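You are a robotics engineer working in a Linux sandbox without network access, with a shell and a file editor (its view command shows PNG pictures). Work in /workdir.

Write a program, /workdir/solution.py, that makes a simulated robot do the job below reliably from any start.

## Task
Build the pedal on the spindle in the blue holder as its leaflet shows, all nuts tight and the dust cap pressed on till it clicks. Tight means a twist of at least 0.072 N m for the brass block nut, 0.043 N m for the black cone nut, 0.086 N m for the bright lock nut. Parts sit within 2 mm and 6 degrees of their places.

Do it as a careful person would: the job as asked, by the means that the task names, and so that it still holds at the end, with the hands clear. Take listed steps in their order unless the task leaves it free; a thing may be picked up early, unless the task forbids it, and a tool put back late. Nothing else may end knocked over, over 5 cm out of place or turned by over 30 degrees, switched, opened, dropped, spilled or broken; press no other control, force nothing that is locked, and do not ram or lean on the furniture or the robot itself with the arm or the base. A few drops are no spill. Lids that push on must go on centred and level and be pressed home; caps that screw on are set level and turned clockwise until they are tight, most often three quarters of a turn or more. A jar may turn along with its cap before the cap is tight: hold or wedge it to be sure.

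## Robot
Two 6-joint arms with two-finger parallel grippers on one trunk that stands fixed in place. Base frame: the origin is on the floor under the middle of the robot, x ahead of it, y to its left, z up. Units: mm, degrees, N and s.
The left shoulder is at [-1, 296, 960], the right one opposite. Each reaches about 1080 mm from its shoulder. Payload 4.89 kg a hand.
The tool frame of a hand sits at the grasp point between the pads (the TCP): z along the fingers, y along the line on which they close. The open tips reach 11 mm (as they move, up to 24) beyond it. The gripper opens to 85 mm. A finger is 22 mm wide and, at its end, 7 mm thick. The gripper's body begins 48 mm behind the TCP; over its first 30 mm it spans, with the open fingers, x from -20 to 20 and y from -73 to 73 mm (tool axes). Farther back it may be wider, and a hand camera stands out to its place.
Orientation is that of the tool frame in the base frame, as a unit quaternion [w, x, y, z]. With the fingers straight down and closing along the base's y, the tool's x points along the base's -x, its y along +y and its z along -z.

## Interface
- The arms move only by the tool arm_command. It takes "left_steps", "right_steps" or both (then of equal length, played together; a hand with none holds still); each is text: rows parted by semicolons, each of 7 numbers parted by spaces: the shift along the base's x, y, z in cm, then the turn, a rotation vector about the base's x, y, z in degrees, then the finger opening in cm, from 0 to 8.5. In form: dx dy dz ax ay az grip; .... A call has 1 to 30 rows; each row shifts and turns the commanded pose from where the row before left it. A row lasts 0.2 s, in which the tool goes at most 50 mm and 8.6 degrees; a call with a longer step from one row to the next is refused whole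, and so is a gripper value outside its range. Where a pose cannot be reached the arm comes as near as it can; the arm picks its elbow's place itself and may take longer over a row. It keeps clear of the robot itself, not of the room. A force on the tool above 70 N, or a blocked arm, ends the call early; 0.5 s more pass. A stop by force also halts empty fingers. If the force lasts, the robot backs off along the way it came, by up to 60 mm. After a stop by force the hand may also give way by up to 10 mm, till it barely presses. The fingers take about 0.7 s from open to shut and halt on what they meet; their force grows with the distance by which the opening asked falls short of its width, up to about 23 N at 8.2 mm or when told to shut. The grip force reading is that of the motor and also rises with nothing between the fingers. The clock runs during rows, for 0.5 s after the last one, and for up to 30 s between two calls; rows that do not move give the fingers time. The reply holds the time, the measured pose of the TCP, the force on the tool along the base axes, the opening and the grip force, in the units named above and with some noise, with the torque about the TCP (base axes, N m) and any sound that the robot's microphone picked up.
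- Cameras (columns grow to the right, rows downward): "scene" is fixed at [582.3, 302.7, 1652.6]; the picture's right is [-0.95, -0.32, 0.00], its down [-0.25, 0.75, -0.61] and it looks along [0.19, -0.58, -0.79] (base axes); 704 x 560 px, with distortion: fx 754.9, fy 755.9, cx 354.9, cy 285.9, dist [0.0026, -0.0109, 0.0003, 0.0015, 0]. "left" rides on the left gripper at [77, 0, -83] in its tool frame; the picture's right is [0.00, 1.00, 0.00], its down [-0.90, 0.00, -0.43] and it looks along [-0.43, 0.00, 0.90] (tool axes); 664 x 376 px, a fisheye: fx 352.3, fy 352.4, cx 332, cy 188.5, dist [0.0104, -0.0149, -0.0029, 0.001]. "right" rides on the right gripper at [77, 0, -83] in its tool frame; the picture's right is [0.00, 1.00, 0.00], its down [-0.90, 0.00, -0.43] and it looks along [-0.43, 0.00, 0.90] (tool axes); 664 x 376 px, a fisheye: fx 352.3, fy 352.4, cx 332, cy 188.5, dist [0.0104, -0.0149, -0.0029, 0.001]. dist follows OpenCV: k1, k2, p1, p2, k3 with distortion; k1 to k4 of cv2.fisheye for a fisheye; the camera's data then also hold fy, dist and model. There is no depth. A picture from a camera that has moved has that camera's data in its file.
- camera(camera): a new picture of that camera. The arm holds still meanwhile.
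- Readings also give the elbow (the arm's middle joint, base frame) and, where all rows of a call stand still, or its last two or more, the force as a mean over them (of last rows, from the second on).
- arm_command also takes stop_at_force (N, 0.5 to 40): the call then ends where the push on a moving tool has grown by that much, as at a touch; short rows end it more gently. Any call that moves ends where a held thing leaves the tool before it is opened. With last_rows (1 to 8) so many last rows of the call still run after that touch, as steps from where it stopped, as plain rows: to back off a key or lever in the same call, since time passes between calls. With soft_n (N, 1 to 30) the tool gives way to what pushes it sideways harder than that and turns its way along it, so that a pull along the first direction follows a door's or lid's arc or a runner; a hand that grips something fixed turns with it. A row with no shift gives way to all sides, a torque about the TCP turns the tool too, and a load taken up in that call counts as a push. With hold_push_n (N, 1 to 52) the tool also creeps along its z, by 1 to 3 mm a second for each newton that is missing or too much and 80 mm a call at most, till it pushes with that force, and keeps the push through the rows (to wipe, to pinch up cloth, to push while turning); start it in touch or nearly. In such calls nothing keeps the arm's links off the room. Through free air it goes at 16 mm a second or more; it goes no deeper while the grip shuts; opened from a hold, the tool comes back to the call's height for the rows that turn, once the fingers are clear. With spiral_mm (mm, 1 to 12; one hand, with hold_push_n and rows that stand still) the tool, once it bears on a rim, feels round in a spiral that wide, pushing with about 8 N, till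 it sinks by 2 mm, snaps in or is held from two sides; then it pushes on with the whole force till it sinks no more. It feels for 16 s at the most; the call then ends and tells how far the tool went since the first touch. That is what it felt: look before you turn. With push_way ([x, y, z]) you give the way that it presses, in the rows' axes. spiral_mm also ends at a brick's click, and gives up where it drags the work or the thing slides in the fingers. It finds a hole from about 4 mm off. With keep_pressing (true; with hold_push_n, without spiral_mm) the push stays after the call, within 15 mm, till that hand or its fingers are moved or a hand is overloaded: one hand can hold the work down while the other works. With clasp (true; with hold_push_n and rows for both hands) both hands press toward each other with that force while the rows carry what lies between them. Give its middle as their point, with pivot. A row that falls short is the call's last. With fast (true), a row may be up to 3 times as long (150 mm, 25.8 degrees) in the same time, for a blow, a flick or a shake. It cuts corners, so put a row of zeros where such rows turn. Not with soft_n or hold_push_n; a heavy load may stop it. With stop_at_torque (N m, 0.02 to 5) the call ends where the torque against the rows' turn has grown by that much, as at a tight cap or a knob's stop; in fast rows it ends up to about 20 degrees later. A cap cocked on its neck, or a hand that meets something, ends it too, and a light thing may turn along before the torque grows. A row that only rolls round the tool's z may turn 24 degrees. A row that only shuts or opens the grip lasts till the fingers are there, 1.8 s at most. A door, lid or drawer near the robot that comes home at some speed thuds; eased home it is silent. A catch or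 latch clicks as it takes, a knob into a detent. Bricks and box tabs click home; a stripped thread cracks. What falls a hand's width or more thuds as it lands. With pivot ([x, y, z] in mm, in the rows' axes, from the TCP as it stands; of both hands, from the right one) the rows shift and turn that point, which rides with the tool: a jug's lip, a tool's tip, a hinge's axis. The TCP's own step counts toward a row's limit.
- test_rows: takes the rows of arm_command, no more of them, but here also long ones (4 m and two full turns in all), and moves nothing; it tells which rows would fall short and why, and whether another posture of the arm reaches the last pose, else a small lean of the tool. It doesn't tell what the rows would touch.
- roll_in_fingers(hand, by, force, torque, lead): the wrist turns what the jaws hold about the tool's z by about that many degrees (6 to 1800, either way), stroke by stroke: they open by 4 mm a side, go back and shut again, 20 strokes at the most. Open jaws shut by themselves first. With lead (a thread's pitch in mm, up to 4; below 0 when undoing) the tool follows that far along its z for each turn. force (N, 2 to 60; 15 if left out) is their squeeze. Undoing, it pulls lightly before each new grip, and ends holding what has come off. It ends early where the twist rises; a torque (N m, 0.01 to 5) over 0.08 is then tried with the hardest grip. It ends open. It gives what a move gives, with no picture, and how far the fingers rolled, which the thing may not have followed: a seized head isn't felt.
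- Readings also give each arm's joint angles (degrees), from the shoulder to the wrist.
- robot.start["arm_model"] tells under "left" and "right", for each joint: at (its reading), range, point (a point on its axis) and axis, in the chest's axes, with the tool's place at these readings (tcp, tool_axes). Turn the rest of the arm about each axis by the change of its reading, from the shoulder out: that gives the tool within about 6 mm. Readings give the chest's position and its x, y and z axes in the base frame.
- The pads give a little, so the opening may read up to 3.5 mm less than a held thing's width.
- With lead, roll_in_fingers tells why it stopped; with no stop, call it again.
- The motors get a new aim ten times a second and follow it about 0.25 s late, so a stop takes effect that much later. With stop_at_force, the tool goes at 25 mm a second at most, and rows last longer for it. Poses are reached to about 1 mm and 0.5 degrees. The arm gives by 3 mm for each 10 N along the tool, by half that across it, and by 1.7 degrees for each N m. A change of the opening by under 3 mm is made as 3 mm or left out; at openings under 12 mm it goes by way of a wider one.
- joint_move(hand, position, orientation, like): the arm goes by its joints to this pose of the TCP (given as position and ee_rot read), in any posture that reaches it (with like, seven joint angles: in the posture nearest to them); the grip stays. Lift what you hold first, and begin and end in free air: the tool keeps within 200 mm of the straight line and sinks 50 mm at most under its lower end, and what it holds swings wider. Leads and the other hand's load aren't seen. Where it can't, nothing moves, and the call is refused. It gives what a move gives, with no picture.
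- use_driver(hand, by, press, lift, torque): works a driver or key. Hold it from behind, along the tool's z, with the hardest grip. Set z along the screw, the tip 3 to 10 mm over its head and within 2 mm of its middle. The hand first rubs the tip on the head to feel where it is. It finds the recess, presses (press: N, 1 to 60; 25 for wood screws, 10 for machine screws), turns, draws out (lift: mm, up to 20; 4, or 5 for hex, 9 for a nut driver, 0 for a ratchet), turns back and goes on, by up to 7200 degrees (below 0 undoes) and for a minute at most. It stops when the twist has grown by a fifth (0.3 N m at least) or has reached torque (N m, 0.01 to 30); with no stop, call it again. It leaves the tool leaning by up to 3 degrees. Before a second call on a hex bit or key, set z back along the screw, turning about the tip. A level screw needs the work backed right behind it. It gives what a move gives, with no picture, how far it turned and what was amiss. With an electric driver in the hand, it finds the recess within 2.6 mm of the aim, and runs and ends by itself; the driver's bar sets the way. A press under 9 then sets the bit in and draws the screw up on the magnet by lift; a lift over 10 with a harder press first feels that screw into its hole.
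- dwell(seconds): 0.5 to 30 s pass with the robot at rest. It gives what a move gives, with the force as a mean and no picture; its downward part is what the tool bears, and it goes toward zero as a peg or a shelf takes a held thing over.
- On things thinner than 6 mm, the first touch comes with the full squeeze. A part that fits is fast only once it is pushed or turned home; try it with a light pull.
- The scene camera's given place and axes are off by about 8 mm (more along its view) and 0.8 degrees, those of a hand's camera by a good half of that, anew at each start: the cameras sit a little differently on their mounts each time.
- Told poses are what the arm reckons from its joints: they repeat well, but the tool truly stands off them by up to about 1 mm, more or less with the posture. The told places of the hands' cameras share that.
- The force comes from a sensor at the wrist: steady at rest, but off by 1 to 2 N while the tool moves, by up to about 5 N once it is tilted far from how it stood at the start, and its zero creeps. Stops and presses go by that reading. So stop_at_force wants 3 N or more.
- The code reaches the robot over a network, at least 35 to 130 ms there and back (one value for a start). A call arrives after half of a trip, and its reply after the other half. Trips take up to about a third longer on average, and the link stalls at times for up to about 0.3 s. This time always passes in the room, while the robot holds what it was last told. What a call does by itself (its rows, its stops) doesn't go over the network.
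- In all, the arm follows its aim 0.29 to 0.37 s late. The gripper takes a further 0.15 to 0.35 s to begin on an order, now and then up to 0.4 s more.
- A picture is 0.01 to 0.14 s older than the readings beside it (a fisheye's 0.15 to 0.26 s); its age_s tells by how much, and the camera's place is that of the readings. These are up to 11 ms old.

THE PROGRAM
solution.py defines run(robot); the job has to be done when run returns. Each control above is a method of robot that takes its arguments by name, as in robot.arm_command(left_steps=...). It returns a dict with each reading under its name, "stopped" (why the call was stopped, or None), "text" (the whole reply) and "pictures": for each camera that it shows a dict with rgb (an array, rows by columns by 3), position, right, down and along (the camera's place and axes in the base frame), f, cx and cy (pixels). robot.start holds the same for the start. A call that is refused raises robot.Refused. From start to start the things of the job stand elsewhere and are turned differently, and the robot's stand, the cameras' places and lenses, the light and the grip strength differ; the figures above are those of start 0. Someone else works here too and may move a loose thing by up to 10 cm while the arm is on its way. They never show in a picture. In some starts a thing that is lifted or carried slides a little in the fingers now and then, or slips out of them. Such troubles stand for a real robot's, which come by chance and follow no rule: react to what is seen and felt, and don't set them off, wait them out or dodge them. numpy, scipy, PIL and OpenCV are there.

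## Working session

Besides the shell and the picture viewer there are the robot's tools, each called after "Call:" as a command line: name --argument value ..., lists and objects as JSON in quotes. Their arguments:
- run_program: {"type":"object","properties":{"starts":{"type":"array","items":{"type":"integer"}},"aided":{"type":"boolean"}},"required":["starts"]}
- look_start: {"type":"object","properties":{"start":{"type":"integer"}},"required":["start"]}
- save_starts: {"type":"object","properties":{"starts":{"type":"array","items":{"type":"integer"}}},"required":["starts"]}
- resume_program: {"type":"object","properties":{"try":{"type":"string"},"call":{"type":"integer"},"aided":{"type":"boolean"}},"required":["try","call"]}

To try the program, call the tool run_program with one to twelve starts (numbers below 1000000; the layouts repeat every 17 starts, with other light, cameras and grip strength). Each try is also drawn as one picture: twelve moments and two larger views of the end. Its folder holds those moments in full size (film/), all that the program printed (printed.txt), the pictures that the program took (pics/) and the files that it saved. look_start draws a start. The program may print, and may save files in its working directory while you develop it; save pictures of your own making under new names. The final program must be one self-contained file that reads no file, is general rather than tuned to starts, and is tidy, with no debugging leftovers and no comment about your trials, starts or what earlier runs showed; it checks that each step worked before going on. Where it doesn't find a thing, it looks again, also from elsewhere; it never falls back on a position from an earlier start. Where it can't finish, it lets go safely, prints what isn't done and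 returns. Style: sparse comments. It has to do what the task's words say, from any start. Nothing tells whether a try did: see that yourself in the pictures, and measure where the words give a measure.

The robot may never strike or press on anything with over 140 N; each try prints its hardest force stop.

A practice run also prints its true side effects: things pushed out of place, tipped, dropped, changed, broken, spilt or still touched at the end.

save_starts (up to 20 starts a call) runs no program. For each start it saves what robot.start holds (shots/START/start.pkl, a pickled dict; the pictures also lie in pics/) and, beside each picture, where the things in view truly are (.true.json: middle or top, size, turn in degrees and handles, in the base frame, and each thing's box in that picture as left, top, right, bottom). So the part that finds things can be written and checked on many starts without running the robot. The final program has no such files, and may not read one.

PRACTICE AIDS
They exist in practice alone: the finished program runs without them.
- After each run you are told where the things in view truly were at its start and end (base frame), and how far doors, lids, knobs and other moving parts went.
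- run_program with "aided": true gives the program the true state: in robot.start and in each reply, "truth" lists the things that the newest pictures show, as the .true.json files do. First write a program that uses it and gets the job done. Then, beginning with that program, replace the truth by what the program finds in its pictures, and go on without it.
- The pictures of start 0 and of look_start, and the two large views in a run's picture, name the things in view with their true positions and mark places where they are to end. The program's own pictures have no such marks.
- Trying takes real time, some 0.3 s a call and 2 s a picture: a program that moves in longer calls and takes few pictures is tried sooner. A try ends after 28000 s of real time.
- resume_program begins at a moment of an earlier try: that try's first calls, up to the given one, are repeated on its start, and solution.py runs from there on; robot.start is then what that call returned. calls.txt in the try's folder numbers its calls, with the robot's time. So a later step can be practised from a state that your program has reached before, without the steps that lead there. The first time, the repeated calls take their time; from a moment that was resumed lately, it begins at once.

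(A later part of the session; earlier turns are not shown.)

```bash
cd /workdir/dev; cat p91_hand.py
```

```text
# ---------------------------------------------------------------- taking hold

# Width between the pads, height of the hold on the part, and how far a pad reaches below that height.
RING_HOLDS = {SEAL: (22, 2, 4), CAGE: (16.4, 1.8, 4), LOWER_CUP: (22, 0.9, 4), UPPER_CUP: (22, 10.1, 4),
              WASHER: (15.8, 1, 4), BRASS_NUT: (11, 5.5, 4.8), CONE_NUT: (13, 6.5, 4.8), LOCK_NUT: (12, 4.5, 4.2)}
PINCH_LEANS = (0, -10, 10, -22, 22, -35, 35, -48, 48, -60, 60, -72, 72)


class Grasp:
    """A way to hold a part: the tool's pose G in the part's frame. A shallow one is made by feeling for the ground."""

    def __init__(self, G, width, cost, shallow=False):
        self.G, self.width, self.cost, self.shallow = G, width, cost, shallow
        self.pitch = np.degrees(np.arctan2(-G[2, 0], -G[2, 2]))


def level_grasp(width, height, depth, yaw, lean, cost=0.0, shallow=False):
    """A hold on an upright part at height, with the pads' lowest corner depth below that."""
    slant = np.radians(abs(lean))
    inset = min(depth / (2 * np.sin(slant) + 1e-6), 11)
    back = min((depth - inset * np.sin(slant)) / np.cos(slant), 25)
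    G = pose(height * Z, hand_rot(yaw, lean)) @ pose([np.sign(lean) * (inset - 11), 0, back - pad_tip(width)])
    return Grasp(G, width, cost, shallow)


@functools.cache
def upright_grasps(shape):
    if shape in RING_HOLDS:
        width, height, depth = RING_HOLDS[shape]
        leans = ((-35, 0), (-28, 2), (-43, 2), (-52, 5), (-18, 6), (0, 8), (-62, 9), (-70, 10))
        yaws = range(0, 360, 60 if shape in NUTS else 15)
        reach = min(depth, height - 0.9) if shape in NUTS else depth
        found = [level_grasp(width, height, reach, yaw, lean, cost) for yaw in yaws for lean, cost in leans]
        if shape in NUTS:
            found += [level_grasp(width, height - 1.5, depth + 1.2, yaw, lean, cost - 0.5) for yaw in yaws for lean, cost in leans]
        elif shape is not UPPER_CUP:
            found += [level_grasp(width, 1.8, 0.8, yaw, lean, 12 - lean / 6, True) for yaw in yaws for lean in (0, -10, -18, -26, -38)]
        return found
    leans = (0, -15, 15, -30, 30, -45, -60)
    if shape is PLATE:
        return ([level_grasp(27.8, 1.3, 4.2, yaw, lean, abs(lean + 30) / 10) for yaw in (0, 180) for lean in leans[:6]]
                + [level_grasp(27.8, 2, 1, yaw, lean, 10 + abs(lean) / 6, True) for yaw in (0, 180) for lean in (0, -12, 12, -30)])
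    sides, heights, depth = {
        BARREL: ([(16, yaw) for yaw in range(0, 360, 15)], (72, 50), 14),
        CAP: ([(25.8, yaw) for yaw in range(0, 360, 15)], (14, 11), 9),
        FRAME: ([(57.6, 90), (57.6, 270)], (70, 60, 45, 30), 9),
        BLOCK: ([(24.6, 0), (21.6, 90), (24.6, 180), (21.6, 270)], (58, 66, 41), 12)}[shape]
    return [level_grasp(width, height, depth, yaw, lean, abs(lean + 10 * (shape is BARREL)) / 10 + abs(height - heights[0]) / 15)
            for (width, yaw), height, lean in itertools.product(sides, heights, leans)]


def pinch_lines(shape):
    """Where a part can be pinched: the width there, the point between the pads, the line's direction and a cost."""
    def across(width, heights, yaws=range(0, 180, 15), cost=0.0, at=0 * X):
        return [(width, at + z * Z, rz(yaw) @ Y, cost + number / 2) for number, z in enumerate(heights) for yaw in yaws]

    ends = [(shape.size[2], shape.middle, Z, 1.5)]
    if shape in NUTS:
        flats, heights = RING_HOLDS[shape][0], (shape.middle[2], shape.size[2] - 1.5)
        return across(flats, heights, (0, 60, 120)) + across(flats * 1.15, heights, (30, 90, 150), 1) + ends
    if shape in (LOWER_CUP, UPPER_CUP):
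        return ends + [line for width, z, cost in ((22, 0.9, 0), (18.8, 5, 0.5), (11.8, 9.8, 1))
                       for line in across(width, [z if shape is LOWER_CUP else 11 - z], cost=cost)]
    if shape is FRAME:
        return (across(57.6, (60, 45, 70, 33, 24), [90]) + [(2.6, np.array([x, y, 3.7]), Z, 3) for x, y in ((0, 12), (0, -12), (16, 6), (-16, 6), (16, -6), (-16, -6))]
                + [line for x in (-BOLT, BOLT) for line in across(5.6, (30, 50, 70), (0, 90), 5, x * X)])
    if shape is PLATE:
        return across(27.8, [2], [0]) + across(72, [2], [90], 3) + across(20, [2], [0], 2, BOLT * X) + across(20, [2], [0], 2, -BOLT * X)
    if shape is BLOCK:
        return ends + [line for width, yaw in ((24.6, 0), (21.6, 90)) for edge in (0, 6, -6)
                       for line in across(width, (58, 68, 41, 25, 13), [yaw], abs(edge) / 2, rz(yaw) @ X * edge)]
    heights = {BARREL: (70, 55, 40, 25, 10), CAP: (15, 10, 5)}.get(shape, [max(shape.middle[2], 1.6)])
    return across(shape.size[0], heights) + ends


def pinches(shape, T, floor):
    """Grasps for a part in any pose T, with the pads as deep as the floor under it allows."""
    found, back, rim = [], inv(T), place(T, shape.rim)
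    for width, point, line, cost in pinch_lines(shape):
        point, line, tip = place(T, point), T[:3, :3] @ line, pad_tip(width)
        ledges = (abs((rim - point) @ line) > width / 2 + 1) & (rim[:, 2] < point[2]) & (norm(np.cross(rim - point, line)) < 12)
        ground = rim[ledges, 2].max(initial=floor)
        for y, lean in itertools.product((line, -line), PINCH_LEANS) if abs(line[2]) < 0.5 else ():
            R = hand_rot(bearing(y) - 90, lean)
            R = swing(R[:, 1], y) @ R
            for aside in (0, -5, 5, -8.5, 8.5):
                most = (point[2] - ground - 1 - 11 * abs(R[2, 0]) - aside * R[2, 0] - abs(y[2]) * (width / 2 + 7)) / -R[2, 2]
                for depth in [min(most, 9)] * int(most > 0.5) + [2.5] * int(most > 5):
                    G = back @ pose(point, R) @ pose([-aside, 0, depth - tip])
                    q = place(inv(G), shape.rim)
                    if not ((abs(q[:, 0]) < 12) & (q[:, 2] < tip + 0.5) & (abs(q[:, 1]) > width / 2 + 1)).any():
                        found.append(Grasp(G, width, cost + 4 / (depth + 0.5) + aside ** 2 / 30 + abs(lean) / 40, most < 2 and ground == floor))
    return found


def tilt_of(shape, down):
    tilt = angle_between(down, -Z)
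    return np.minimum(tilt, 180 - tilt) if shape in REVERSIBLE else tilt


@functools.cache
def release_poses():
    return np.array([pose(R=hand_rot(0, lean)) for lean in range(-72, 73)])


def release(shape, hold, width):
    """How best to put a held part down so that it ends up upright: cost, its pose when let go and once settled."""
    hands, boxes = release_poses(), hand_boxes(width + 7)
    poses = hands @ hold
    downs = -poses[:, 2, :3]
    rests = shape.settled(downs)
    lowest = lambda T, P: (T[:, 2, :3] @ P.T).min(1) + T[:, 2, 3]
    part, pads, body = lowest(poses, shape.rim), lowest(hands, corners(boxes[:2])), lowest(hands, corners(boxes[2:]))
    drop, topple, tilt = np.maximum(part - pads, 0), angle_between(downs, rests), tilt_of(shape, rests)
    unsure = ndimage.maximum_filter1d(tilt, 21) - ndimage.minimum_filter1d(tilt, 21) > 20
    cost = tilt / 6 + topple / 15 + drop / 2.5 + abs(np.arange(-72, 73)) / 60
    cost[(body < np.minimum(part, pads) + 2) | (topple > 45) | (drop > 10)] = np.inf
    cost[((tilt < 45) & ((topple > 2) | (drop > 2)) if max(shape.size) > 75 else unsure)] = np.inf
    k = np.argmin(cost)
    there = shifted(poses[k], -place(poses[k], shape.middle) * [1, 1, 0] - min(part[k], pads[k]) * Z)
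    return cost[k], there, resting(shape, swing(poses[k, :3, :3] @ rests[k], -Z) @ poses[k, :3, :3])


def stretch(T, way, length, step=6.0):
    return np.array([shifted(T, way * d) for d in np.linspace(0, length, int(np.ceil(length / step)) + 1)])


def hand_yaw(T):
    return bearing(np.cross(T[:3, 1], Z))


class Handler(Worker):
    def way_in(self, part, grasp, others):
        """How to come at a part with a grasp, clear of the other things' points: (cost, opening, way out), or None."""
        world, T = self.world, part.T @ grasp.G
        if T[2, 2] > -0.28 or abs(T[2, 1]) > 0.5 or world.clearance(T, grasp.width + 4, others) < 0.3 or world.room(T) < 0:
            return None
        everything = np.vstack([others, place(part.T, part.shape.skin).astype(np.float32)])
        for gap, extra in ((5, 0), (3, 1), (2, 3)):
            opening = min(grasp.width + 2 * gap, 85)
            for way in (Z, -T[:3, 2]):
                path = stretch(T, way, 45)
                least = world.clearance(path, opening, everything, floor=0.8)
                if least >= 0.8:
                    out = stretch(shifted(T, 4 * Z), way, 56)
                    if min(world.room(path).min(), world.room(out).min()) >= 0 and world.clearance(out, grasp.width, others, floor=0.8) >= 0.8:
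                        return extra + max(0, 2.5 - least) + max(0, 20 - world.room(T)) / 10 + 5 * abs(T[2, 1]), opening, way
        return None

    def choose(self, part, options, onward):
        """Of the options (cost, the part's pose, grasp), the best that can take the part and for which onward has a plan."""
        best, known, start = None, {}, part.T
        others = self.world.points([part])
        others = others[norm(others - part.middle) < 340]
        for cost, part.T, grasp in sorted(options, key=lambda option: option[0]):
            if cost == np.inf or best and cost + min(plan[0] for plan in known.values() if plan) >= best[0]:
                break
            key = tuple((rz(-hand_yaw(grasp.G) * (part.shape in ROUND + NUTS)) @ grasp.G[:3]).round(1).flat)
            way = self.way_in(part, grasp, others) if known.get(key, True) else None
            if way and key not in known:
                known[key] = onward(inv(grasp.G), grasp.width)
            if way and known[key]:
                cost += way[0] + known[key][0] + abs(wrap(hand_yaw(part.T @ grasp.G) - 90)) / 120
                if best is None or cost < best[0]:
                    best = cost, part.T, grasp, way[1], way[2]
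        part.T = best[1] if best else start
        print('  choose', part.name, len(options), best and (round(best[0], 1), best[2].width, 'pitch', round(best[2].pitch), 'on pad', (place(inv(best[2].G), part.shape.middle) - Z * pad_tip(best[2].width)).round(1), round(hand_yaw(part.T @ best[2].G)), best[3], best[4]))  #dbg
        return best and best[2:]

    def way_to_use(self, part, onward):
        """A grasp with which a part can go straight to its place."""
        shape = part.shape
        if part.T[2, 2] > 0.99:
            return self.choose(part, [(grasp.cost, part.T, grasp) for grasp in upright_grasps(shape)], onward)
        ends = [part.T, part.T @ end_for_end(shape)][:(shape in TALL) * (1 + (shape in REVERSIBLE))]
        return self.choose(part, [(grasp.cost + abs(grasp.pitch) / 10, T, grasp) for T in ends for grasp in pinches(shape, T, self.floor_under(part))
                                  if abs(grasp.G[2, 1]) < 0.01 and -73 < grasp.pitch < 33 and grasp.width > 10], onward)

    def way_to_shift(self, part):
        """A grasp with which a part can be put on the free table, as nearly upright as may be."""
        grasps = pinches(part.shape, part.T, self.floor_under(part)) + upright_grasps(part.shape) * int(part.T[2, 2] > 0.99)
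        options = [(grasp.cost + release(part.shape, inv(grasp.G), grasp.width)[0], part.T, grasp) for grasp in grasps]
        return self.choose(part, options, lambda hold, width: self.way_to_rest(part, hold, width))

    def way_to_drag(self, part):
        """How to draw a hemmed-in part into the open with the shut fingertips on its top: the hand's pose, way in and shift."""
        world, skin, P = self.world, place(part.T, part.shape.skin), self.world.points([part])
        P = P[norm(P - part.middle) < 340]
        low, high = skin[:, 2].min(), skin[:, 2].max()
        obstacles, ways = cKDTree(P[P[:, 2] > low + 1]), []
        for heading in range(0, 360, 30) if high - low < 30 else ():
            way = world.site[:3, :3] @ rz(heading) @ X
            gaps = [obstacles.query(skin + d * way)[0].min() for d in range(0, 41, 4)]
            if min(gaps) > min(gaps[0], 2) - 0.7 and gaps[-1] > gaps[0]:
                ways.append((gaps[-1], way))
        for _, way in sorted(ways, key=lambda found: -found[0]):
            tops = skin[skin[:, 2] > high - 0.8]
            tops = [T[:3, 3] for T in distinct(map(pose, tops[np.argsort(norm(tops - part.middle - 2 * way))]), 0 * Z, 2.5, 12)]
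            for top, lean, yaw in itertools.product(tops, (0, -25, 25, -42, 42, -52, -61), (0, 30, -30, 60, -60, 90, -90, 180)):
                T = pose(top, hand_rot(bearing(way) + yaw + 180 * (lean > 0), lean)) @ pose([-11 * np.sign(lean), 0, -pad_tip(0)])
                for back in (Z, -T[:3, 2]):
                    path = np.concatenate([stretch(T, back, 40), stretch(T, way, 40), stretch(shifted(T, 40 * way), Z, 30)])
                    if world.room(path).min() >= 0 and world.clearance(path, 0, P, floor=0.8) >= 0.8:
                        return T, back, 40 * way
        return None

    def drag(self, part, T, way, shift):
        arm, part.doubtful = self.arm, True
        arm.fingers(0)
        self.travel(shifted(T, 40 * way))
        self.close_in(shifted(T, 3 * Z), way, 37)
        touched = arm.shift(-6 * Z, step=0.8, stop_at_force=3)
        print('  drag', part.name, bool(touched), arm.p - T[:3, 3], shift, angle_between(T[:3, 2], -Z))  #dbg
        if touched and abs(arm.p[2] - T[2, 3]) < 2.5:
            arm.shift(shift, step=3, hold_push_n=4, push_way=[0, 0, -1])
            part.T = shifted(part.T, shift)
            part.T = shifted(part.T, Z * (self.floor_under(part) - place(part.T, part.shape.rim)[:, 2].min()))
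            way = Z
        arm.shift(30 * way, step=10)

    def floor_under(self, part):
        return self.world.support(place(part.T, part.shape.rim)).min()

    def close_in(self, T, way, distance, force=6):
        """Comes to T against way from distance away, in shorter and shorter legs that trim the sideways error."""
        for left in [d for d in (9, 2.5) if d < distance - 2] + [0]:
            if self.arm.line(shifted(T, way * left), step=5 if left > 5 else 1.3, stop_at_force=force):
                return False
        return True

    def grips(self):
        return self.arm.width > self.arm.grip + 2.5

    def check_grip(self):
        if not self.grips():
            raise Slipped('the %s has left the fingers' % self.held.name)

    def pick(self, part, grasp, opening, way):
        arm, shape = self.arm, part.shape
        checked, part.doubtful = part.checked, True
        arm.fingers(opening)
        self.travel(shifted(part.T @ grasp.G, way * 45))
        view = self.look()
        T, score = fit(shape, part.T, [view], upright_freedom(1.5, 0, 2 * (shape not in ROUND)), fineness(shape))
        print('  pre', part.name, T[:3, 3] - part.T[:3, 3], round(score, 2))  #dbg
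        show('pre ' + part.name, view, [(shape, T)])  #dbg
        if score > 0.3 and norm(T[:3, 3] - part.T[:3, 3]) < (2 if checked else 4):
            part.T = T
        elif not checked or score < 0.2:
            raise Failed('the %s is not seen where it was' % part.name)
        goal = part.T @ grasp.G
        if not self.close_in(goal, way, 45) and norm(arm.p - goal[:3, 3]) > 2:
            arm.shift(30 * way, step=10)
            raise Failed('the hand met something on its way to the ' + part.name)
        if grasp.shallow:
            arm.fingers(grasp.width + 4)
            arm.shift(-3 * Z, step=0.5, stop_at_force=3)
        self.hold = inv(arm.T) @ part.T
        arm.fingers(max(grasp.width - 9, 0))
        arm.feel()
        print('  width', arm.width, grasp.width, arm.p - goal[:3, 3], arm.force)  #dbg
        if abs(arm.width - grasp.width) > 2.6:
            arm.fingers(opening)
            arm.shift(45 * way, step=10)
            raise Failed('the fingers did not get the ' + part.name)
        point = place(grasp.G, [0, 0, pad_tip(grasp.width)])
        R = swing(self.hold[:3, :3] @ grasp.G[:3, 1], Y) @ self.hold[:3, :3]
        self.hold = pose(place(self.hold, point) * [1, 0, 1] - R @ point, R)
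        self.held, self.grasp = part, grasp
        if arm.shift(4 * Z + 6 * way, step=3, stop_at_force=20) or arm.shift(50 * way, step=12):
            self.check_grip()
            raise Failed('the %s is caught' % part.name)
        self.check_grip()

    def measure_hold(self, view):
        """Finds how the held part lies between the fingers, which may have let it slide."""
        self.check_grip()
        shape, side = self.held.shape, view.tool[:3, 1]
        P, ahead = view.tool @ self.hold, unit(np.cross(side, Z))
        long = shape in TALL + (PLATE,)
        near = freedom([0.6 * side, 1.2 * ahead], [1.2 * side] * long + [Z] * (shape is PLATE))
        wide = freedom([0.6 * side, 3 * ahead] + [3 * Z] * (shape in TALL), [5 * side] + [4 * Z] * (shape is PLATE))
        Q, score = fit(shape, P, [view], near, fineness(shape))
        slid, slid_score = fit(shape, P, [view], wide, fineness(shape), rounds=3, tries=60)
        axes = np.array([ahead, side, Z]).T  #dbg
        print('  inhand', *[x for A, s in ((Q, score), (slid, slid_score)) for x in ((place(A, shape.middle) - place(P, shape.middle)) @ axes, (turn_of(A[:3, :3] @ P[:3, :3].T) @ axes)[1:].round(1), round(s, 2))])  #dbg
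        if slid_score > max(score + 0.1, 0.4):
            Q = slid
        self.hold = inv(view.tool) @ Q
        return Q

    def let_go(self, T):
        self.arm.fingers(self.grasp.width + 7)
        self.held.T, self.held = T, None

    def way_to_rest(self, part, hold, width):
        """Where on the free table a part held so can be put down: (cost, its poses when let go and once settled), or None."""
        world = self.world
        cost, there, rest = release(part.shape, hold, width)
        hand, P = there @ inv(hold), world.points([part])
        upright = tilt_of(part.shape, -rest[2, :3]) < 20
        heading = 90 - hand_yaw(hand) if upright else 90 - bearing(rest[:, 2])
        for number, spot in enumerate(world.free_spots(part)[:10] if cost < np.inf else ()):
            for yaw in heading + np.array([0, -90, 180, 90] if upright else [0, 45, -45, 90, 180, -90]):
                at = pose(spot, rz(yaw))
                T = shifted(at @ hand, Z)
                if world.room(stretch(T, Z, 60)).min() > 10 and world.clearance(stretch(T, -T[:3, 2], 40), width + 7, P, floor=0.5) >= 0.5:
                    return number / 10, at @ there, at @ rest
        return None

    def set_down(self):
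        """Puts the held part on a free spot, upright if it can, where it can be taken afresh."""
        arm, part = self.arm, self.held
        plan = self.way_to_rest(part, self.hold, self.grasp.width)
        if plan is None:
            raise Failed('there is no spot to put the %s down' % part.name)
        self.travel(shifted(plan[1], 28 * Z) @ inv(self.hold))
        view = self.look()
        Q = self.measure_hold(view)
        show('stand', view, [(part.shape, Q)])  #dbg
        arm.line(shifted(plan[1], 14 * Z) @ inv(self.hold), step=4, stop_at_force=3)
        touched = arm.line(shifted(plan[1], -9 * Z) @ inv(self.hold), step=1.2, stop_at_force=3)
        print('  set', bool(touched), (arm.T @ self.hold)[:3, 3] - plan[1][:3, 3], 'tilt', angle_between(plan[1][:3, 2], Z).round(), angle_between(plan[2][:3, 2], Z).round())  #dbg
        self.check_grip()
        self.let_go(plan[2])
        arm.shift(-40 * arm.T[:3, 2], step=10)
        part.doubtful = True

    def fetch(self, part, onward=None):
        """Takes a part with a hold for which onward has a plan, after putting it right on the table if need be.

        Without onward it only gets the part to stand upright."""
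        for _ in range(7):
            if self.held:
                self.set_down()
            part.checked = part.T is None or part.doubtful
            if part.checked:
                self.locate(part)
            if onward is None and part.T[2, 2] > 0.97:
                return None
            plan = onward and self.way_to_use(part, onward)
            if plan:
                return self.pick(part, *plan)
            plan = self.way_to_shift(part)
            if plan:
                self.pick(part, *plan)
                continue
            plan = onward and self.way_to_drag(part)
            if not plan:
                part.doubtful = True
                break
            self.drag(part, *plan)
        raise Failed('the %s cannot be reached' % part.name)

    def withdraw(self):
        """After a mishap: takes note of a lost part and raises the hand clear of the work."""
        arm, world = self.arm, self.world
        arm.feel()
        if self.held and not self.grips():
            self.held.T, self.held = None, None
        lowest = arm.p[2] - 25 if self.held is None else place(arm.T @ self.hold, self.held.shape.skin)[:, 2].min()
        rise = world.table + SPINDLE_TOP + 12 - lowest
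        if rise > 0:
            path = stretch(arm.T, Z, rise)
            ways = [T for T, room in zip(path, np.minimum.accumulate(world.room(path))) if room > -5] or [arm.T]
            if arm.line(ways[-1], step=5, stop_at_force=15) and not self.held:
                arm.shift(-30 * arm.T[:3, 2], step=5, stop_at_force=15)
        if self.held and not self.grips():
            self.held.T, self.held = None, None
```

```bash
cd /workdir/dev; cat p7_world.py p90_look.py; cat x3.py dbg.py mk.py sm.sh
```

```text
# ---------------------------------------------------------------- keeping clear of things

class Part:
    def __init__(self, name, shape, T):
        self.name, self.shape, self.T = name, shape, T
        self.fitted = self.doubtful = self.checked = False

    @property
    def middle(self):
        return place(self.T, self.shape.middle)


@functools.lru_cache(200)
def hand_boxes(opening):
    """Low and high corners, in the tool frame, of boxes that cover the gripper and its camera."""
    half, tip = opening / 2, pad_tip(opening)
    elbow, knuckle = np.array([55.2 + 7 * np.sqrt(opening / 85), -63.5 - 0.28 * opening]), np.array([half + 25.7, tip - 51])
    finger = [(11, half, half + 7, tip - 38, tip), (8, half + 7, half + 12, tip - 45, tip - 6),
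              (20.5, half - 1, half + 31, -60, tip - 39), (20.5, max(half - 10, 0), half + 31, -60, -38),
              (15, 30, elbow[0] + 9, -98, elbow[1])]
    finger += [(15, y - 9, y + 9, z - 9, z + 9) for y, z in np.linspace(elbow, knuckle, 5)]
    boxes = [((-x, min(s * y0, s * y1), z0), (x, max(s * y0, s * y1), z1)) for x, y0, y1, z0, z1 in finger for s in (-1, 1)]
    boxes += [((-21, -44, -80), (21, 44, -47)), ((-33, -44, -100), (33, 44, -79)), ((-41, -41, -150), (41, 41, -98)),
              ((-59, -20, -122), (-34, 20, -79)), ((65, -17, -112), (99, 17, -79)), ((37, -11, -128), (82, 11, -97))]
    return np.array(boxes, float)


def corners(boxes):
    return np.concatenate([np.stack([boxes[:, i, 0], boxes[:, j, 1], boxes[:, k, 2]], -1)
                           for i, j, k in itertools.product((0, 1), repeat=3)])


class World:
    """What stands where, and how clear of it the arm would be."""
    FAR = 15.0

    def __init__(self, kin):
        self.kin, self.holder, self.site, self.table = kin, None, None, None
        self.fixed, self.parts, self.boards, self.walls = [], [], [], []
        self.leaflets, self.tree_key, self.last_tree = np.zeros((0, 3)), None, None

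    def support(self, P):
        """The height of the table, board or holder under points."""
        height = np.full(np.shape(P)[:-1], self.table)
        for shape, T in [(BOARD, T) for T in self.boards] + [(HOLDER_BLOCK, self.holder)]:
            over = shape.distance(place(inv(T), P) * [1, 1, 0] + 4 * Z) < 0
            height = np.where(over, self.table + shape.size[2], height)
        return height

    def solids(self, skip=()):
        return self.fixed + [(p.shape, p.T) for p in self.parts if p not in skip and p.T is not None]

    def points(self, skip=()):
        P = np.vstack([place(T, shape.skin) for shape, T in self.solids(skip)] + [self.leaflets])
        return P[P[:, 2] > self.table + 1].astype(np.float32)

    def free_spots(self, part):
        """Places on the table in front of the holder, those with most room round them first."""
        spots = level_grid(self.site, np.arange(-320, -120, 45), np.arange(-90, 300, 45)).reshape(-1, 3)
        P = self.points([part])
        free = cKDTree(P[:, :2]).query(spots[:, :2])[0]
        tall = cKDTree(P[P[:, 2] > self.table + 27, :2]).query(spots[:, :2])[0]
        worth = np.minimum(free, 100) + np.minimum(tall, 170) - norm(spots - place(self.site, [-180, 60, 0])) / 5
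        return [spots[i] for i in np.argsort(-worth) if free[i] > 62 and spots[i, 0] > 385]

    def tree(self):
        """A search tree of the points of all things, built anew when a part has moved."""
        key = tuple(np.round(p.middle / 2).tobytes() for p in self.parts if p.T is not None), len(self.leaflets)
        if key != self.tree_key:
            self.tree_key, self.last_tree = key, cKDTree(self.points()[::2])
        return self.last_tree

    def room(self, poses):
        """How far the arm's links stay from the walls, the table and the things on it; negative out of reach."""
        elbow, wrist1, wrist2, centre, _ = self.kin.solve(poses)[2]
        fore, along = unit(elbow - wrist1), poses[..., :3, 2]
        links = np.stack([elbow, wrist1, wrist2, centre, (wrist1 + wrist2) / 2, (wrist2 + centre) / 2, centre + 60 * along,
                          wrist1 + 70 * fore, wrist1 + 140 * fore, wrist1 + 210 * fore], -2)
        radii = np.array([66, 68, 66, 64, 54, 52, 52, 56, 56, 56])
        gap = np.minimum(links[..., 2] - self.table, self.tree().query(links, distance_upper_bound=110)[0]) - radii
        for inward, offset in self.walls:
            gap = np.minimum(gap, links @ inward - offset - 54)
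        return np.where(self.kin.reaches(poses), gap.min(-1), -99)

    def clearance(self, poses, opening, P, load=None, floor=-99.0):
        """The least gap between the hand, with its load (shape, place in the hand), and the points P, table or walls."""
        boxes, least = hand_boxes(opening).astype(np.float32), self.FAR
        outer, low, high = corners(boxes), boxes[:, 0].min(0) - self.FAR, boxes[:, 1].max(0) + self.FAR
        for T in np.reshape(poses, (-1, 4, 4)):
            ends = place(T, outer)
            least = min([least, ends[:, 2].min() - self.table] + [(ends @ inward).min() - offset for inward, offset in self.walls])
            q = (P - T[:3, 3].astype(np.float32)) @ T[:3, :3].astype(np.float32)
            near = q[(q[:, 2] < high[2]) & (q[:, 2] > low[2])]
            near = near[((near[:, :2] > low[:2]) & (near[:, :2] < high[:2])).all(1), None]
            if len(near):
                outside = np.maximum(boxes[:, 0] - near, near - boxes[:, 1])
                least = min(least, (norm(np.maximum(outside, 0)) + np.minimum(outside.max(-1), 0)).min())
            if load is not None:
                least = min(least, load[0].distance(place(inv(load[1]), q), self.FAR).min(),
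                            place(T @ load[1], load[0].skin)[:, 2].min() - self.table)
            if least < floor:
                break
        return least


# ---------------------------------------------------------------- moving and looking

OVERVIEWS = [[(450, -250, 0, 10), (600, -330, 0, 5), (620, -170, -40, 5)],
             [(400, -100, 0, 10), (520, -380, 20, 10), (680, -250, 0, 15)]]
SURVEY = [(-290, 220, 0, -10), (-290, 60, 0, -10), (-290, -90, 0, -10), (-150, -90, 0, -10), (-150, 60, 0, -10),
          (-150, 220, 0, -10), (-30, 200, 0, 5), (-20, 60, 0, 0), (-20, -90, 0, 0), (70, -90, 0, 5), (70, 60, 0, 10),
          (70, 200, 0, 20), (20, 130, 90, 0), (-140, 130, 90, 0), (-140, 60, -90, 0), (40, 60, -90, 0),
          (20, -100, -90, 5), (-140, -100, -90, 5)]


class Worker:
    """The right arm with its camera, in the world that it has seen."""

    def __init__(self, robot):
        self.robot, self.arm = robot, Arm(robot, 'right')
        self.world = World(self.arm.kin)
        self.told_mount = self.mount = inv(self.arm.T) @ View(robot.start['pictures']['right'], 85).told
        self.cast = np.zeros(3, np.float32)
        self.held = self.hold = self.grasp = None
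        self.first_pictures = []

    def look(self):
        self.arm.rows(np.zeros(3))
        return self.view_of(self.robot.camera(camera='right')['pictures']['right'], self.arm.width)

    def view_of(self, picture, opening):
        return View(picture, opening, self.cast).mount(self.told_mount, self.mount)

    def look_from(self, T):
        if self.arm.line(T):
            raise Failed('the arm was stopped while looking round')
        return self.look()

    def survey_views(self, variant=0):
        """Pictures of the whole bench; each variant takes them from other places."""
        site, views = self.world.site, []
        self.arm.fingers(85)
        for ahead, left, yaw, pitch in SURVEY:
            T = site @ pose([ahead - 35 * variant, left + 25 * variant, 220], hand_rot(yaw + (-40, 0, 40)[(variant + 1) % 3], pitch))
            T[0, 3] = max(T[0, 3], 400)
            if self.world.table is None:
                views.append(self.look_from(T))
            elif self.route(T):
                self.travel(T)
                views.append(self.look())
        return views

    def survey(self):
        """Finds the holder, calibrates the camera and maps the bench."""
        world, views = self.world, []
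        Arm(self.robot, 'left').line(pose([430, 330, 1150], DOWN))
        for places in OVERVIEWS:
            views += [self.look_from(pose([x, y, 1120], hand_rot(yaw, pitch))) for x, y, yaw, pitch in places]
            table = find_table_height(views)
            cast = colour_cast(views, table)
            self.cast = self.cast + cast
            for view in views:
                view.colour -= cast
            guesses = find_holder(views, table)
            if guesses:
                break
        for guess in guesses:
            world.site = guess @ pose(R=rz(-90))
            near = self.survey_views() + [self.look_from(world.site @ pose([0, 0, 185], hand_rot(yaw))) for yaw in (-90, 0, 90)]
            views += near
            self.mount = calibrate(views, self.told_mount)
            for view in views:
                view.mount(self.told_mount, self.mount)
            holder, score = fit(HOLDER, guess, nearest_views(views, guess[:3, 3], 8), upright_freedom(8, 8, 4), 4, rounds=3)
            if score > 0.4:
                break
        else:
            raise Failed('the blue holder was not found')
        holder = self.feel_height(holder)
        for view in views:
            view.mount(self.told_mount, self.mount)
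        world.holder, world.site, world.table = holder, holder @ pose(R=rz(-90)), holder[2, 3]
        world.fixed.append((HOLDER, holder))
        for side in (-1, 1):
            edge = find_wall(views, world.site, side)
            if edge is not None:
                inward = -side * world.site[:3, 1]
                world.walls.append((inward, inward @ world.site[:3, 3] - edge))
        world.leaflets = find_leaflets(views, world.site)
        boards = find_boards(views, world.site) or find_boards(views + self.survey_views(1), world.site)
        if not boards:
            raise Failed('the boards with the parts were not found')
        for stands, parts, T in boards:
            world.boards.append(T)
            world.fixed += [(BOARD, T), (stands, T)]
            world.parts += [Part(name, shape, T @ at) for name, shape, at in parts]
        world.parts += [Part('frame', FRAME, None), Part('tread block', BLOCK, None), Part('tread block', BLOCK, None),
                        Part('dust cap', CAP, None)]
        self.find_missing(near)
        if any(part.T is None for part in world.parts):
            self.find_missing(near + self.survey_views(1))
        self.first_pictures = [view.picture for view in views[:3] + near]

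    def revisit(self):
        """The survey's pictures taken anew, with what has changed in them apart from the parts whose places are known."""
        world, views = self.world, []
        stands = [(stands, T) for (stands, _), T in zip(BOARDS, world.boards)]
        known = np.vstack([place(T, shape.skin) for shape, T in stands + [(p.shape, p.T) for p in world.parts if p.T is not None]])
        self.arm.fingers(85)
        for picture in self.first_pictures:
            old = self.view_of(picture, 85)
            if self.route(old.tool):
                self.travel(old.tool)
                views.append(self.look().compare(old, world.table + 8, known))
        return views

    def feel_height(self, holder):
        """Touches the spindle's tip, and corrects the heights of the holder and the camera by that."""
        arm = self.arm
        arm.fingers(0)
        tip = holder @ pose([0, 0, SPINDLE_TOP + pad_tip(0)], hand_rot(0))
        arm.line(shifted(tip, 8 * Z), step=8)
        touched = arm.line(shifted(tip, -5 * Z), step=0.8, stop_at_force=3)
        error = arm.p[2] - tip[2, 3]
        print('  touch', bool(touched), round(holder[2, 3], 1), round(error, 1), arm.force)  #dbg
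        arm.shift(40 * Z, step=14)
        if not touched or abs(error) > 3:
            return holder
        self.mount = pose(-error * Z) @ self.mount
        return shifted(holder, error * Z)

    def find_missing(self, views, least=0.41):
        """Searches the views for the frame, blocks or cap whose place isn't known."""
        world, compared = self.world, np.ndim(views[0].changed) > 0
        low, high = world.site[:3, 3] + [-390, -310, 0], world.site[:3, 3] + ([360, 440, 106] if compared else [260, 330, 106])
        behind = np.vstack([world.leaflets + d * world.site[:3, 0] for d in range(0, 120, 4)])
        for shape, cue, surround, guess in ((BLOCK, grey_cue, 21, block_guesses), (CAP, grey_cue, 21, cap_guesses),
                                            (FRAME, thin_cue, 9, frame_guesses)):
            missing = [part for part in world.parts if part.T is None and part.shape is shape and part is not self.held]
            if not missing:
                continue
            volume = Volume(views, cue, surround, low, high)
            if not compared:
                volume.erase(behind[behind[:, 2] < high[2]], 2)
            for known, T in world.solids():
                if known in (BLOCK, CAP):
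                    volume.erase(place(T, known.skin), 3)
            volume.erase(world.points())
            fits = [best_fit(shape, guesses, views, 3, 4) for guesses in guess(volume, len(missing) + 3)]
            print('  missing', missing[0].name, [(place(T, shape.middle).round().tolist(), round(score, 2)) for T, score in fits])  #dbg
            found = distinct([T for T, score in sorted(fits, key=lambda f: -f[1]) if score > least], shape.middle, 15, len(missing))
            for part, T in zip(missing, found):
                part.T, part.doubtful = T @ end_for_end(shape) if shape is BLOCK and T[2, 2] < 0 else T, True

    def load(self):
        return None if self.held is None else (self.held.shape, self.hold)

    def route(self, goal):
        """A clear way to goal: straight if it is short or high, else up, across and down, or by way of the free front."""
        world, start, opening = self.world, self.arm.T, max(self.arm.grip, self.arm.width)
        P, load = world.points([self.held]), self.load()
        need = min(7.0, *[world.clearance(T, opening, P, load) - 0.7 for T in (start, goal)])
        if world.clearance(goal, opening, P, load) < 0.7 or world.room(goal) < 0:
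            return None
        lifted = lambda T, z: shifted(T, Z * max(z - T[2, 3], 0))
        routes = [[start, goal]] * int(norm((goal - start)[:2, 3]) < 130)
        for z in world.table + np.array([135, 175, 210, 250, 290]):
            routes.append([start, lifted(start, z), lifted(goal, z), goal])
        for z in world.table + np.array([130, 190, 240, 290]):
            for yaw in (0, 90, -90):
                front = world.site @ pose([-130, 60, max(z - world.table, 190)], hand_rot(yaw))
                for inward in (0, 50):
                    ends = [shifted(lifted(T, z), -inward * world.site[:3, 0]) for T in (start, goal)]
                    routes.append([start, ends[0], front, ends[1], goal])
        for stops in routes:
            fine = np.concatenate([world.kin.path(a, b, 8, 3) for a, b in zip(stops, stops[1:])])
            inner = np.minimum(norm(fine[:, :3, 3] - start[:3, 3]), norm(fine[:, :3, 3] - goal[:3, 3])) > 25
            if (world.room(fine).min() > min(0, world.room(start) - 1) and world.clearance(fine, opening, P, load, need) >= need
                    and world.clearance(fine[inner], opening, P, load, need) >= min(need + 3, 7)):
                return stops
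        return None

    def travel(self, goal):
        stops = self.route(goal)
        if stops is None:
            raise Failed('there is no clear way for the arm')
        legs = [self.world.kin.path(a, b, 25) for a, b in zip(stops, stops[1:])]
        legs = [np.concatenate([leg[1:], leg[-1:]]) for leg in legs if not np.allclose(leg[0], leg[-1], atol=0.02)]
        if legs and self.arm.follow(np.concatenate([self.arm.T[None]] + legs)[:-1]):
            raise Failed('the arm was stopped on its way')
        if norm(self.arm.p - goal[:3, 3]) > 5:
            raise Failed('the arm fell short of its goal')

    def viewpoints(self, point, first):
        """Clear tool poses from which the camera sees a point, with the way that each looks."""
        world = self.world
        P = world.points([self.held])
        P = P[norm(P - point) < 400]
        for steep, reach in ((55, 150), (40, 175), (70, 200), (40, 220), (55, 240), (25, 240)):
            for yaw in sorted(range(-180, 180, 30), key=lambda yaw: abs(wrap(yaw - first)) + abs(yaw) / 2):
                T = pose(R=hand_rot(yaw, 72 - steep))
                T[:3, 3] = point - reach * (rz(yaw) @ turn(Y * steep) @ X) - T[:3, :3] @ self.mount[:3, 3]
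                if world.room(T) > 5 and world.clearance(T, 60, P) >= 10:
                    yield yaw, T

    def views_of(self, point, count, first=None, part=None):
        """Pictures of a point from different sides, where no other thing than part hides it."""
        self.arm.fingers(60)
        views, taken = [], []
        others = [(shape, inv(T)) for shape, T in self.world.solids([part]) if part and not part.fitted and shape.size[2] > 30]
        for yaw, T in self.viewpoints(point, bearing(-self.arm.T[:3, 0]) if first is None else first):
            eye = place(T, self.mount[:3, 3])
            if (all(abs(wrap(yaw - other)) >= 60 for other in taken)
                    and not any(shape.hides(place(back, [point]), place(back, eye))[0] for shape, back in others) and self.route(T)):
                self.travel(T)
                views.append(self.look())
                taken.append(yaw)
                if len(views) == count:
                    break
        if not views:
            raise Failed('there is no place to look from')
        return views

    def measure(self, part, views):
        """The pose near its last one that suits a loose part best in close views, and how well."""
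        world, shape = self.world, part.shape
        others = [(s, T) for s, T in world.solids([part]) if s.size[2] > 30 and norm(T[:3, 3] - part.middle) < 150]
        starts = [part.T] + [part.T @ end_for_end(shape)] * (shape in (CAP, LOWER_CUP, UPPER_CUP))
        fits = [fit(shape, T, views, any_freedom(shape, T, 2.5, 3), fineness(shape), others=others) for T in starts]
        if max(shape.size) < 30 and max(score for _, score in fits) < 0.6:
            starts = [pose(part.middle, R) @ pose(-shape.middle) for R in resting_turns(shape) + tipped_turns(shape)]
            fits.append(best_fit(shape, starts, views, 3, 7, others))
        T, score = max(fits, key=lambda found: found[1])
        if shape in REVERSIBLE and T[2, 2] < 0:
            T = T @ end_for_end(shape)
        if shape in ROUND and abs(T[2, 2]) < 0.97:
            T = T @ pose(R=rz(bearing(T[2, :2])))
        if T[2, 2] > 0.97:
            bases = [world.support(T[:3, 3])] + [part.T[2, 3]] * int(part.T[2, 2] > 0.99999)
            base = min(bases, key=lambda z: abs(z - T[2, 3]))
            level = pose([*place(T, shape.middle)[:2], base], swing(T[:3, 2], Z) @ T[:3, :3])
            level, level_score = fit(shape, level, views, upright_freedom(1, 0, 2 * (shape not in ROUND)), fineness(shape), others=others)
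            if level_score > score - 0.05:
                T, score = level, level_score
        print('  inspect', part.name, place(T, shape.middle), place(T, shape.middle) - part.middle, 'tilt', angle_between(T[:3, 2], Z).round(1), [round(f[1], 2) for f in fits], round(score, 2))  #dbg
        for view in views: show('inspect', view, [(shape, T)])  #dbg
        return T, score

    def inspect(self, part, least=0.36):
        """Measures a loose part's pose from close by; tells whether it is there."""
        count = 2 if part.shape in (BLOCK, BARREL) or part.shape in TALL and part.T[2, 2] > 0.99 else 3
        T, score = self.measure(part, self.views_of(part.middle, count, part=part))
        if score > least:
            part.T, part.doubtful = T, False
        return score > least

    def locate(self, part):
        """Makes sure where a loose part is: from close by where it was last, else by searching the bench."""
        world, last = self.world, part.T
        if last is not None and self.inspect(part, 0.36 if part.shape in TALL else 0.42):
            return
        for attempt in range(3):
            part.T = None
            views = self.revisit() if attempt < 2 or part.shape not in (FRAME, BLOCK, CAP) else self.survey_views(1) + self.survey_views(2)
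            for other in world.parts:
                if other.T is not None and not other.fitted and other.shape in (FRAME, BLOCK, CAP):
                    if best_fit(other.shape, [other.T], views, 1.5, 2)[1] < 0.3:
                        other.T = None
            self.find_missing(views, 0.41 - 0.04 * attempt)
            if part.shape in (FRAME, BLOCK, CAP):
                guesses = [] if part.T is None else [part.T]
            else:
                found = [(match, *best_fit(part.shape, poses, views, 2, 3)) for match, poses in dropped_guesses(part.shape, views, world, 5)]
                print('  dropped', [(round(match, 2), place(T, part.shape.middle).round().tolist(), round(score, 2)) for match, T, score in found])  #dbg
                guesses = [T for match, T, score in sorted(found, key=lambda f: -f[0] - f[2]) if match + score > 0.55 - 0.12 * attempt][:3]
            for part.T in guesses + [last] * (last is not None):
                if self.inspect(part, 0.34 - 0.03 * attempt):
                    return
        part.T = None
        raise Lost('the %s was not found' % part.name)
NAMES='seal cage cup frame barrel block1 block2 plate nut1 nut2 cup2 cage2 cone washer lock cap'.split()
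def run(robot):
    robot=Counted(robot,limit=int(ARGS[3]) if len(ARGS)>3 else 2600); first,last=ARGS[:2]; n='survey'; t0=time.process_time()
    try:
        if first=='start':
            w=Builder(robot); w.survey(); save(w,'survey'); first='survey'
        else:
            w=restore(robot,glob.glob('/workdir/runs/%s*/ck_%s.pkl'%(ARGS[2],first))[0]); w.__class__=Builder; w.arm.clicked=False
        if first=='survey': w.prepare(); save(w,'prep'); first='prep'
        names=['prep']+NAMES
        for n,step in list(zip(NAMES,STEPS))[names.index(first):names.index(last)]:
            print('==',n); w.do(step); save(w,n)
        msg='DONE'
    except (Failed,Hopeless,robot.Refused) as e:
        msg='STOPPED at %s: %r'%(n,e)
    if last=='cap': w.retire()
    print('.'*1500+'\n'+msg,'cpu',round(time.process_time()-t0),'real',round(time.time()-robot.t0))
import pickle, os, glob, time
np.set_printoptions(precision=2, suppress=True, linewidth=170, legacy='1.25')
class Counted:
    def __init__(s, robot, n=0, limit=300): s.__dict__.update(r=robot, n=n, left=limit, t0=time.time(), start=robot.start, Refused=robot.Refused)
    last = {}
    def __getattr__(s, k):
        f = getattr(s.r, k)
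        def g(**kw):
            s.n += 1; s.left -= 1
            if s.left < 0 or time.time() - s.t0 > 16000: raise SystemExit('call or time limit')
            out = f(**kw)
            if k != 'camera':
                s.last = out
                odd = [l for l in out['text'].splitlines() if not l.startswith(('left', 'right', 'chest', 'clock')) and 'changed by as much' not in l and 'grew' not in l and 'torque' not in l and 'stops so far' not in l and 'arm so far' not in l]
                if odd: print('  !!', s.n, odd)
                with open('log.txt', 'a') as fh:
                    fh.write('%d %.1f %s %s -> p %s w %s F %s M %s | %s | %s\n' % (s.n, out.get('clock', 0), k, {a: (b if not isinstance(b, str) else '%d rows %s' % (b.count(';') + 1, b[:50])) for a, b in kw.items()},
                        out.get('right_position'), out.get('right_gripper_width'), out.get('right_mean force', out.get('right_wrist_force')), out.get('right_moment'), out.get('stopped'),
                        {a: b for a, b in out.items() if not a.startswith(('left', 'right', 'chest')) and a not in ('text', 'pictures', 'clock', 'stopped', 'truth')}))
            return out
        return g
class _P(pickle.Pickler):
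    def persistent_id(s, o):
        if isinstance(o, Counted): return 'robot'
        if isinstance(o, Shape):
            for k, v in globals().items():
                if v is o: return k
        if isinstance(o, type) and globals().get(o.__name__) is o and o.__module__ == __name__: return o.__name__
        return None
def save(w, name):
    with open('ck_%s.pkl' % name, 'wb') as f: _P(f).dump(w)
    print('CK', name, 'call', w.robot.n, getattr(w.robot, 'last', {}).get('clock'))
    open('ck_%s.n' % name, 'w').write(str(w.robot.n))
def restore(robot, path):
    class U(pickle.Unpickler):
        def persistent_load(s, k): return robot if k == 'robot' else globals()[k]
    if robot is not None: robot.n = int(open(path[:-3] + 'n').read())
    w = U(open(path, 'rb')).load(); w.world.tree_key = None
    return w
def overlay(view,items,centre,half=40,S=5,gamma=.7,spacing=1.5):
    u=np.round(view.px(centre)).astype(int)
    A=np.array([[S,0,S*(half-u[0])],[0,S,S*(half-u[1])]],float)
    im=cv2.warpAffine(np.ascontiguousarray(view.rgb[:,:,::-1]),A,(int(2*half*S),int(2*half*S)),flags=cv2.INTER_CUBIC)
    im=(255*(im/255.)**gamma).astype(np.uint8)
    for k,(sh,T) in enumerate(items):
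        P,_=sh.edges(place(inv(T),view.eye),spacing)
        for q in view.px(place(T,P))@A[:,:2].T+A[:,2]:
            cv2.circle(im,tuple(np.round(q*16).astype(int)),12,[(0,0,255),(0,255,0),(255,0,255),(255,255,0)][k%4],-1,cv2.LINE_AA,4)
    return im[::-1,::-1].copy()
SHOWN = [0]
def show(label, view, items, centre=None, half=None):
    sh, T = items[0]
    centre = place(T, sh.middle) if centre is None else centre
    half = half or int(np.clip(norm(sh.size) * 0.7 * 350 / norm(view.eye - centre) + 12, 40, 180))
    im = overlay(view, items, centre, half, 180 / half, spacing=max(1.2, half / 35))
    cv2.putText(im, label, (3, 14), 0, .45, (0, 255, 255)); SHOWN[0] += 1
    cv2.imwrite('ov_%03d.png' % SHOWN[0], im)
import glob,sys
src=''.join(open(f).read() for f in sorted(glob.glob('/workdir/dev/p[0-9]*_*.py')))
if len(sys.argv)>1:
    src=src.replace('def run(robot)','def final_run(robot)')+'\n'+open('/workdir/dev/dbg.py').read()+'\nARGS=%r\n'%sys.argv[2:]+open('/workdir/dev/'+sys.argv[1]).read()
else:
    src=''.join(l for l in src.splitlines(True) if not l.rstrip().endswith('#dbg'))
compile(src,'s','exec'); open('/workdir/solution.py','w').write(src.rstrip()+'\n')
#!/bin/bash
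# short summary of the troubles in a run
for d in /workdir/runs/$1*; do echo "## $(basename $d)"; sed -E "s/,? ?'hardest press of base[^']*'//" $d/printed.txt | grep -n "Trying\|!! [0-9]* \['\|square\|drag\|may not\|lies\| set \|found\|dropped\|Stopped\|STOPPED\|Error" | grep -v "heard: snap" | cut -c1-${2:-150} | head -${3:-24}; done
```

```bash
cd /workdir/runs; ls; for d in 027_start19 028_start21 028_start32 029_start17 029_start18 029_start22 029_start30 029_start20 029_start25; do echo "## $d"; grep -n "press \|  touch\|heard" $d/printed.txt | sed -E "s/,? ?'hardest press of base[^']*'//" | tail -7 | cut -c1-130; done; ls 029_start25
```

```text
002_start0
003_start0
004_start0
006_start0
008_start14
009_start14
010_start0
010_start1
010_start2
010_start3
010_start4
010_start5
010_start6
010_start7
011_start10
011_start11
011_start12
011_start13
011_start15
011_start16
011_start8
011_start9
012_start0
013_start0
014_start0
015_start0
016_start0
017_start0
018_start0
019_start0
020_start0
021_start0
022_start0
023_start0
024_start0
025_start0
026_start0
027_start17
027_start19
028_start18
028_start21
028_start22
028_start25
028_start30
028_start32
029_start17
029_start18
029_start20
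029_start22
029_start25
029_start30
030_start25
031_start25
## 027_start19
1:  touch True 740.4 0.0 [-0.4 -0.7  1.1]
1116:  touch True [0.59 0.06 0.1 ]
1118:  press 8 [ 0.69 -0.04 -0.2 ] [-1.36 -0.29  7.3 ]
1119:  !! 1079 ['heard: snap', 'stops so far: 1, the hardest at 70 N']
1120:  press 18 [ 0.49 -0.04 -0.8 ] [-3.24 -0.42 16.4 ]
## 028_start21
86:  !! 381 ['heard: thud', 'stopped in row 13 (right hand): the held thing left the tool; the commanded pose is now the measured 
93:  !! 456 ['heard: thud', 'stopped in row 17 (right hand): the held thing left the tool; the commanded pose is now the measured 
262:  touch True [0.08 0.3  0.3 ]
263:  press 8 [0.38 0.1  0.  ] [-0.52 -1.21  7.44]
264:  press 18 [ 0.48 -0.1  -0.2 ] [-2.73 -1.29 16.66]
265:  !! 1165 ['heard: snap']
266:  press 30 [-0.12 -0.   -1.5 ] [-6.39 -1.39 28.21]
## 028_start32
1:  touch True 740.8 0.1 [ 0.1 -0.1  1. ]
246:  touch True [-0.24 -0.69  0.6 ]
247:  press 8 [-0.04 -0.79  0.2 ] [-1.69  0.05  7.43]
248:  !! 1067 ['heard: snap']
249:  press 18 [-0.44 -0.89 -1.  ] [-4.23 -0.16 16.15]
## 029_start17
1030:  !! 976 []
1031:  !! 977 []
1032:  !! 978 []
1033:  !! 980 []
1034:  !! 981 []
1037:  !! 983 []
1038:  !! 984 []
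## 029_start18
1:  touch True 740.7 0.1 [0.1 0.  0.8]
225:  touch True [-0.11  0.79  0.4 ]
226:  press 8 [0.29 0.59 0.1 ] [-1.14 -1.68  7.6 ]
227:  press 18 [ 0.19  0.39 -0.4 ] [-3.37 -1.6  16.87]
228:  !! 917 ['heard: snap']
229:  press 30 [-0.51  0.39 -1.3 ] [-6.38 -1.64 27.76]
## 029_start22
1:  touch True 740.0 -0.4 [0.3 0.1 0.9]
241:  touch True [-0.18 -0.39  0.5 ]
242:  press 8 [-0.08 -0.49  0.3 ] [-1.67 -1.48  6.89]
243:  press 18 [-0.28 -0.39 -0.1 ] [-3.66 -1.71 16.41]
244:  !! 982 ['heard: snap']
245:  press 30 [-0.58 -0.69 -1.6 ] [-6.56 -2.01 27.49]
## 029_start30
996:  !! 1080 []
997:  !! 1081 []
998:  !! 1082 []
999:  !! 1084 []
1000:  !! 1085 []
1003:  !! 1087 []
1004:  !! 1088 []
## 029_start20
1:  touch True 739.9 0.1 [0.5 0.2 0.8]
228:  touch True [0.29 0.14 0.5 ]
229:  press 8 [0.49 0.04 0.2 ] [-0.07 -0.36  7.37]
230:  press 18 [ 0.59 -0.06 -0.  ] [-2.18 -0.42 16.54]
231:  !! 904 ['heard: snap']
232:  press 30 [-0.11 -0.56 -1.  ] [-5.64 -0.27 27.59]
233:  !! 905 ['heard: pop']
## 029_start25
1:  touch True 740.0 0.2 [0.1 0.7 0.7]
231:  touch True [-0.08 -0.39  0.6 ]
232:  press 8 [ 0.42 -0.39  0.3 ] [-1.2   0.29  7.49]
233:  press 18 [ 0.42 -0.19 -0.1 ] [-1.36 -0.23 16.64]
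234:  !! 942 ['heard: snap']
235:  press 30 [ 0.52 -0.19 -0.5 ] [-4.27 -0.16 28.34]
236:  !! 943 ['heard: pop']
calls.txt
ck_barrel.n
ck_barrel.pkl
ck_block1.n
ck_block1.pkl
ck_block2.n
ck_block2.pkl
ck_cage.n
ck_cage.pkl
ck_cage2.n
ck_cage2.pkl
ck_cap.n
ck_cap.pkl
ck_cone.n
ck_cone.pkl
ck_cup.n
ck_cup.pkl
ck_cup2.n
ck_cup2.pkl
ck_frame.n
ck_frame.pkl
ck_lock.n
ck_lock.pkl
ck_nut1.n
ck_nut1.pkl
ck_nut2.n
ck_nut2.pkl
ck_plate.n
ck_plate.pkl
ck_prep.n
ck_prep.pkl
ck_seal.n
ck_seal.pkl
ck_survey.n
ck_survey.pkl
ck_washer.n
ck_washer.pkl
film
film.png
log.txt
ov_001.png
ov_002.png
ov_003.png
ov_004.png
ov_005.png
ov_006.png
ov_007.png
ov_008.png
ov_009.png
ov_010.png
ov_011.png
ov_012.png
ov_013.png
ov_014.png
ov_015.png
ov_016.png
ov_017.png
ov_018.png
ov_019.png
ov_020.png
ov_021.png
ov_022.png
ov_023.png
ov_024.png
ov_025.png
ov_026.png
ov_027.png
ov_028.png
ov_029.png
ov_030.png
ov_031.png
ov_032.png
ov_033.png
ov_034.png
ov_035.png
ov_036.png
ov_037.png
ov_038.png
ov_039.png
ov_040.png
ov_041.png
ov_042.png
ov_043.png
ov_044.png
ov_045.png
ov_046.png
ov_047.png
ov_048.png
ov_049.png
ov_050.png
ov_051.png
ov_052.png
ov_053.png
ov_054.png
ov_055.png
ov_056.png
ov_057.png
ov_058.png
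ov_059.png
ov_060.png
ov_061.png
ov_062.png
ov_063.png
ov_064.png
ov_065.png
ov_066.png
ov_067.png
ov_068.png
ov_069.png
ov_070.png
ov_071.png
ov_072.png
ov_073.png
ov_074.png
ov_075.png
ov_076.png
ov_077.png
ov_078.png
ov_079.png
ov_080.png
ov_081.png
ov_082.png
ov_083.png
ov_084.png
ov_085.png
ov_086.png
ov_087.png
ov_088.png
ov_089.png
ov_090.png
ov_091.png
ov_092.png
ov_093.png
ov_094.png
ov_095.png
ov_096.png
ov_097.png
ov_098.png
pics
printed.txt
solution.py
```

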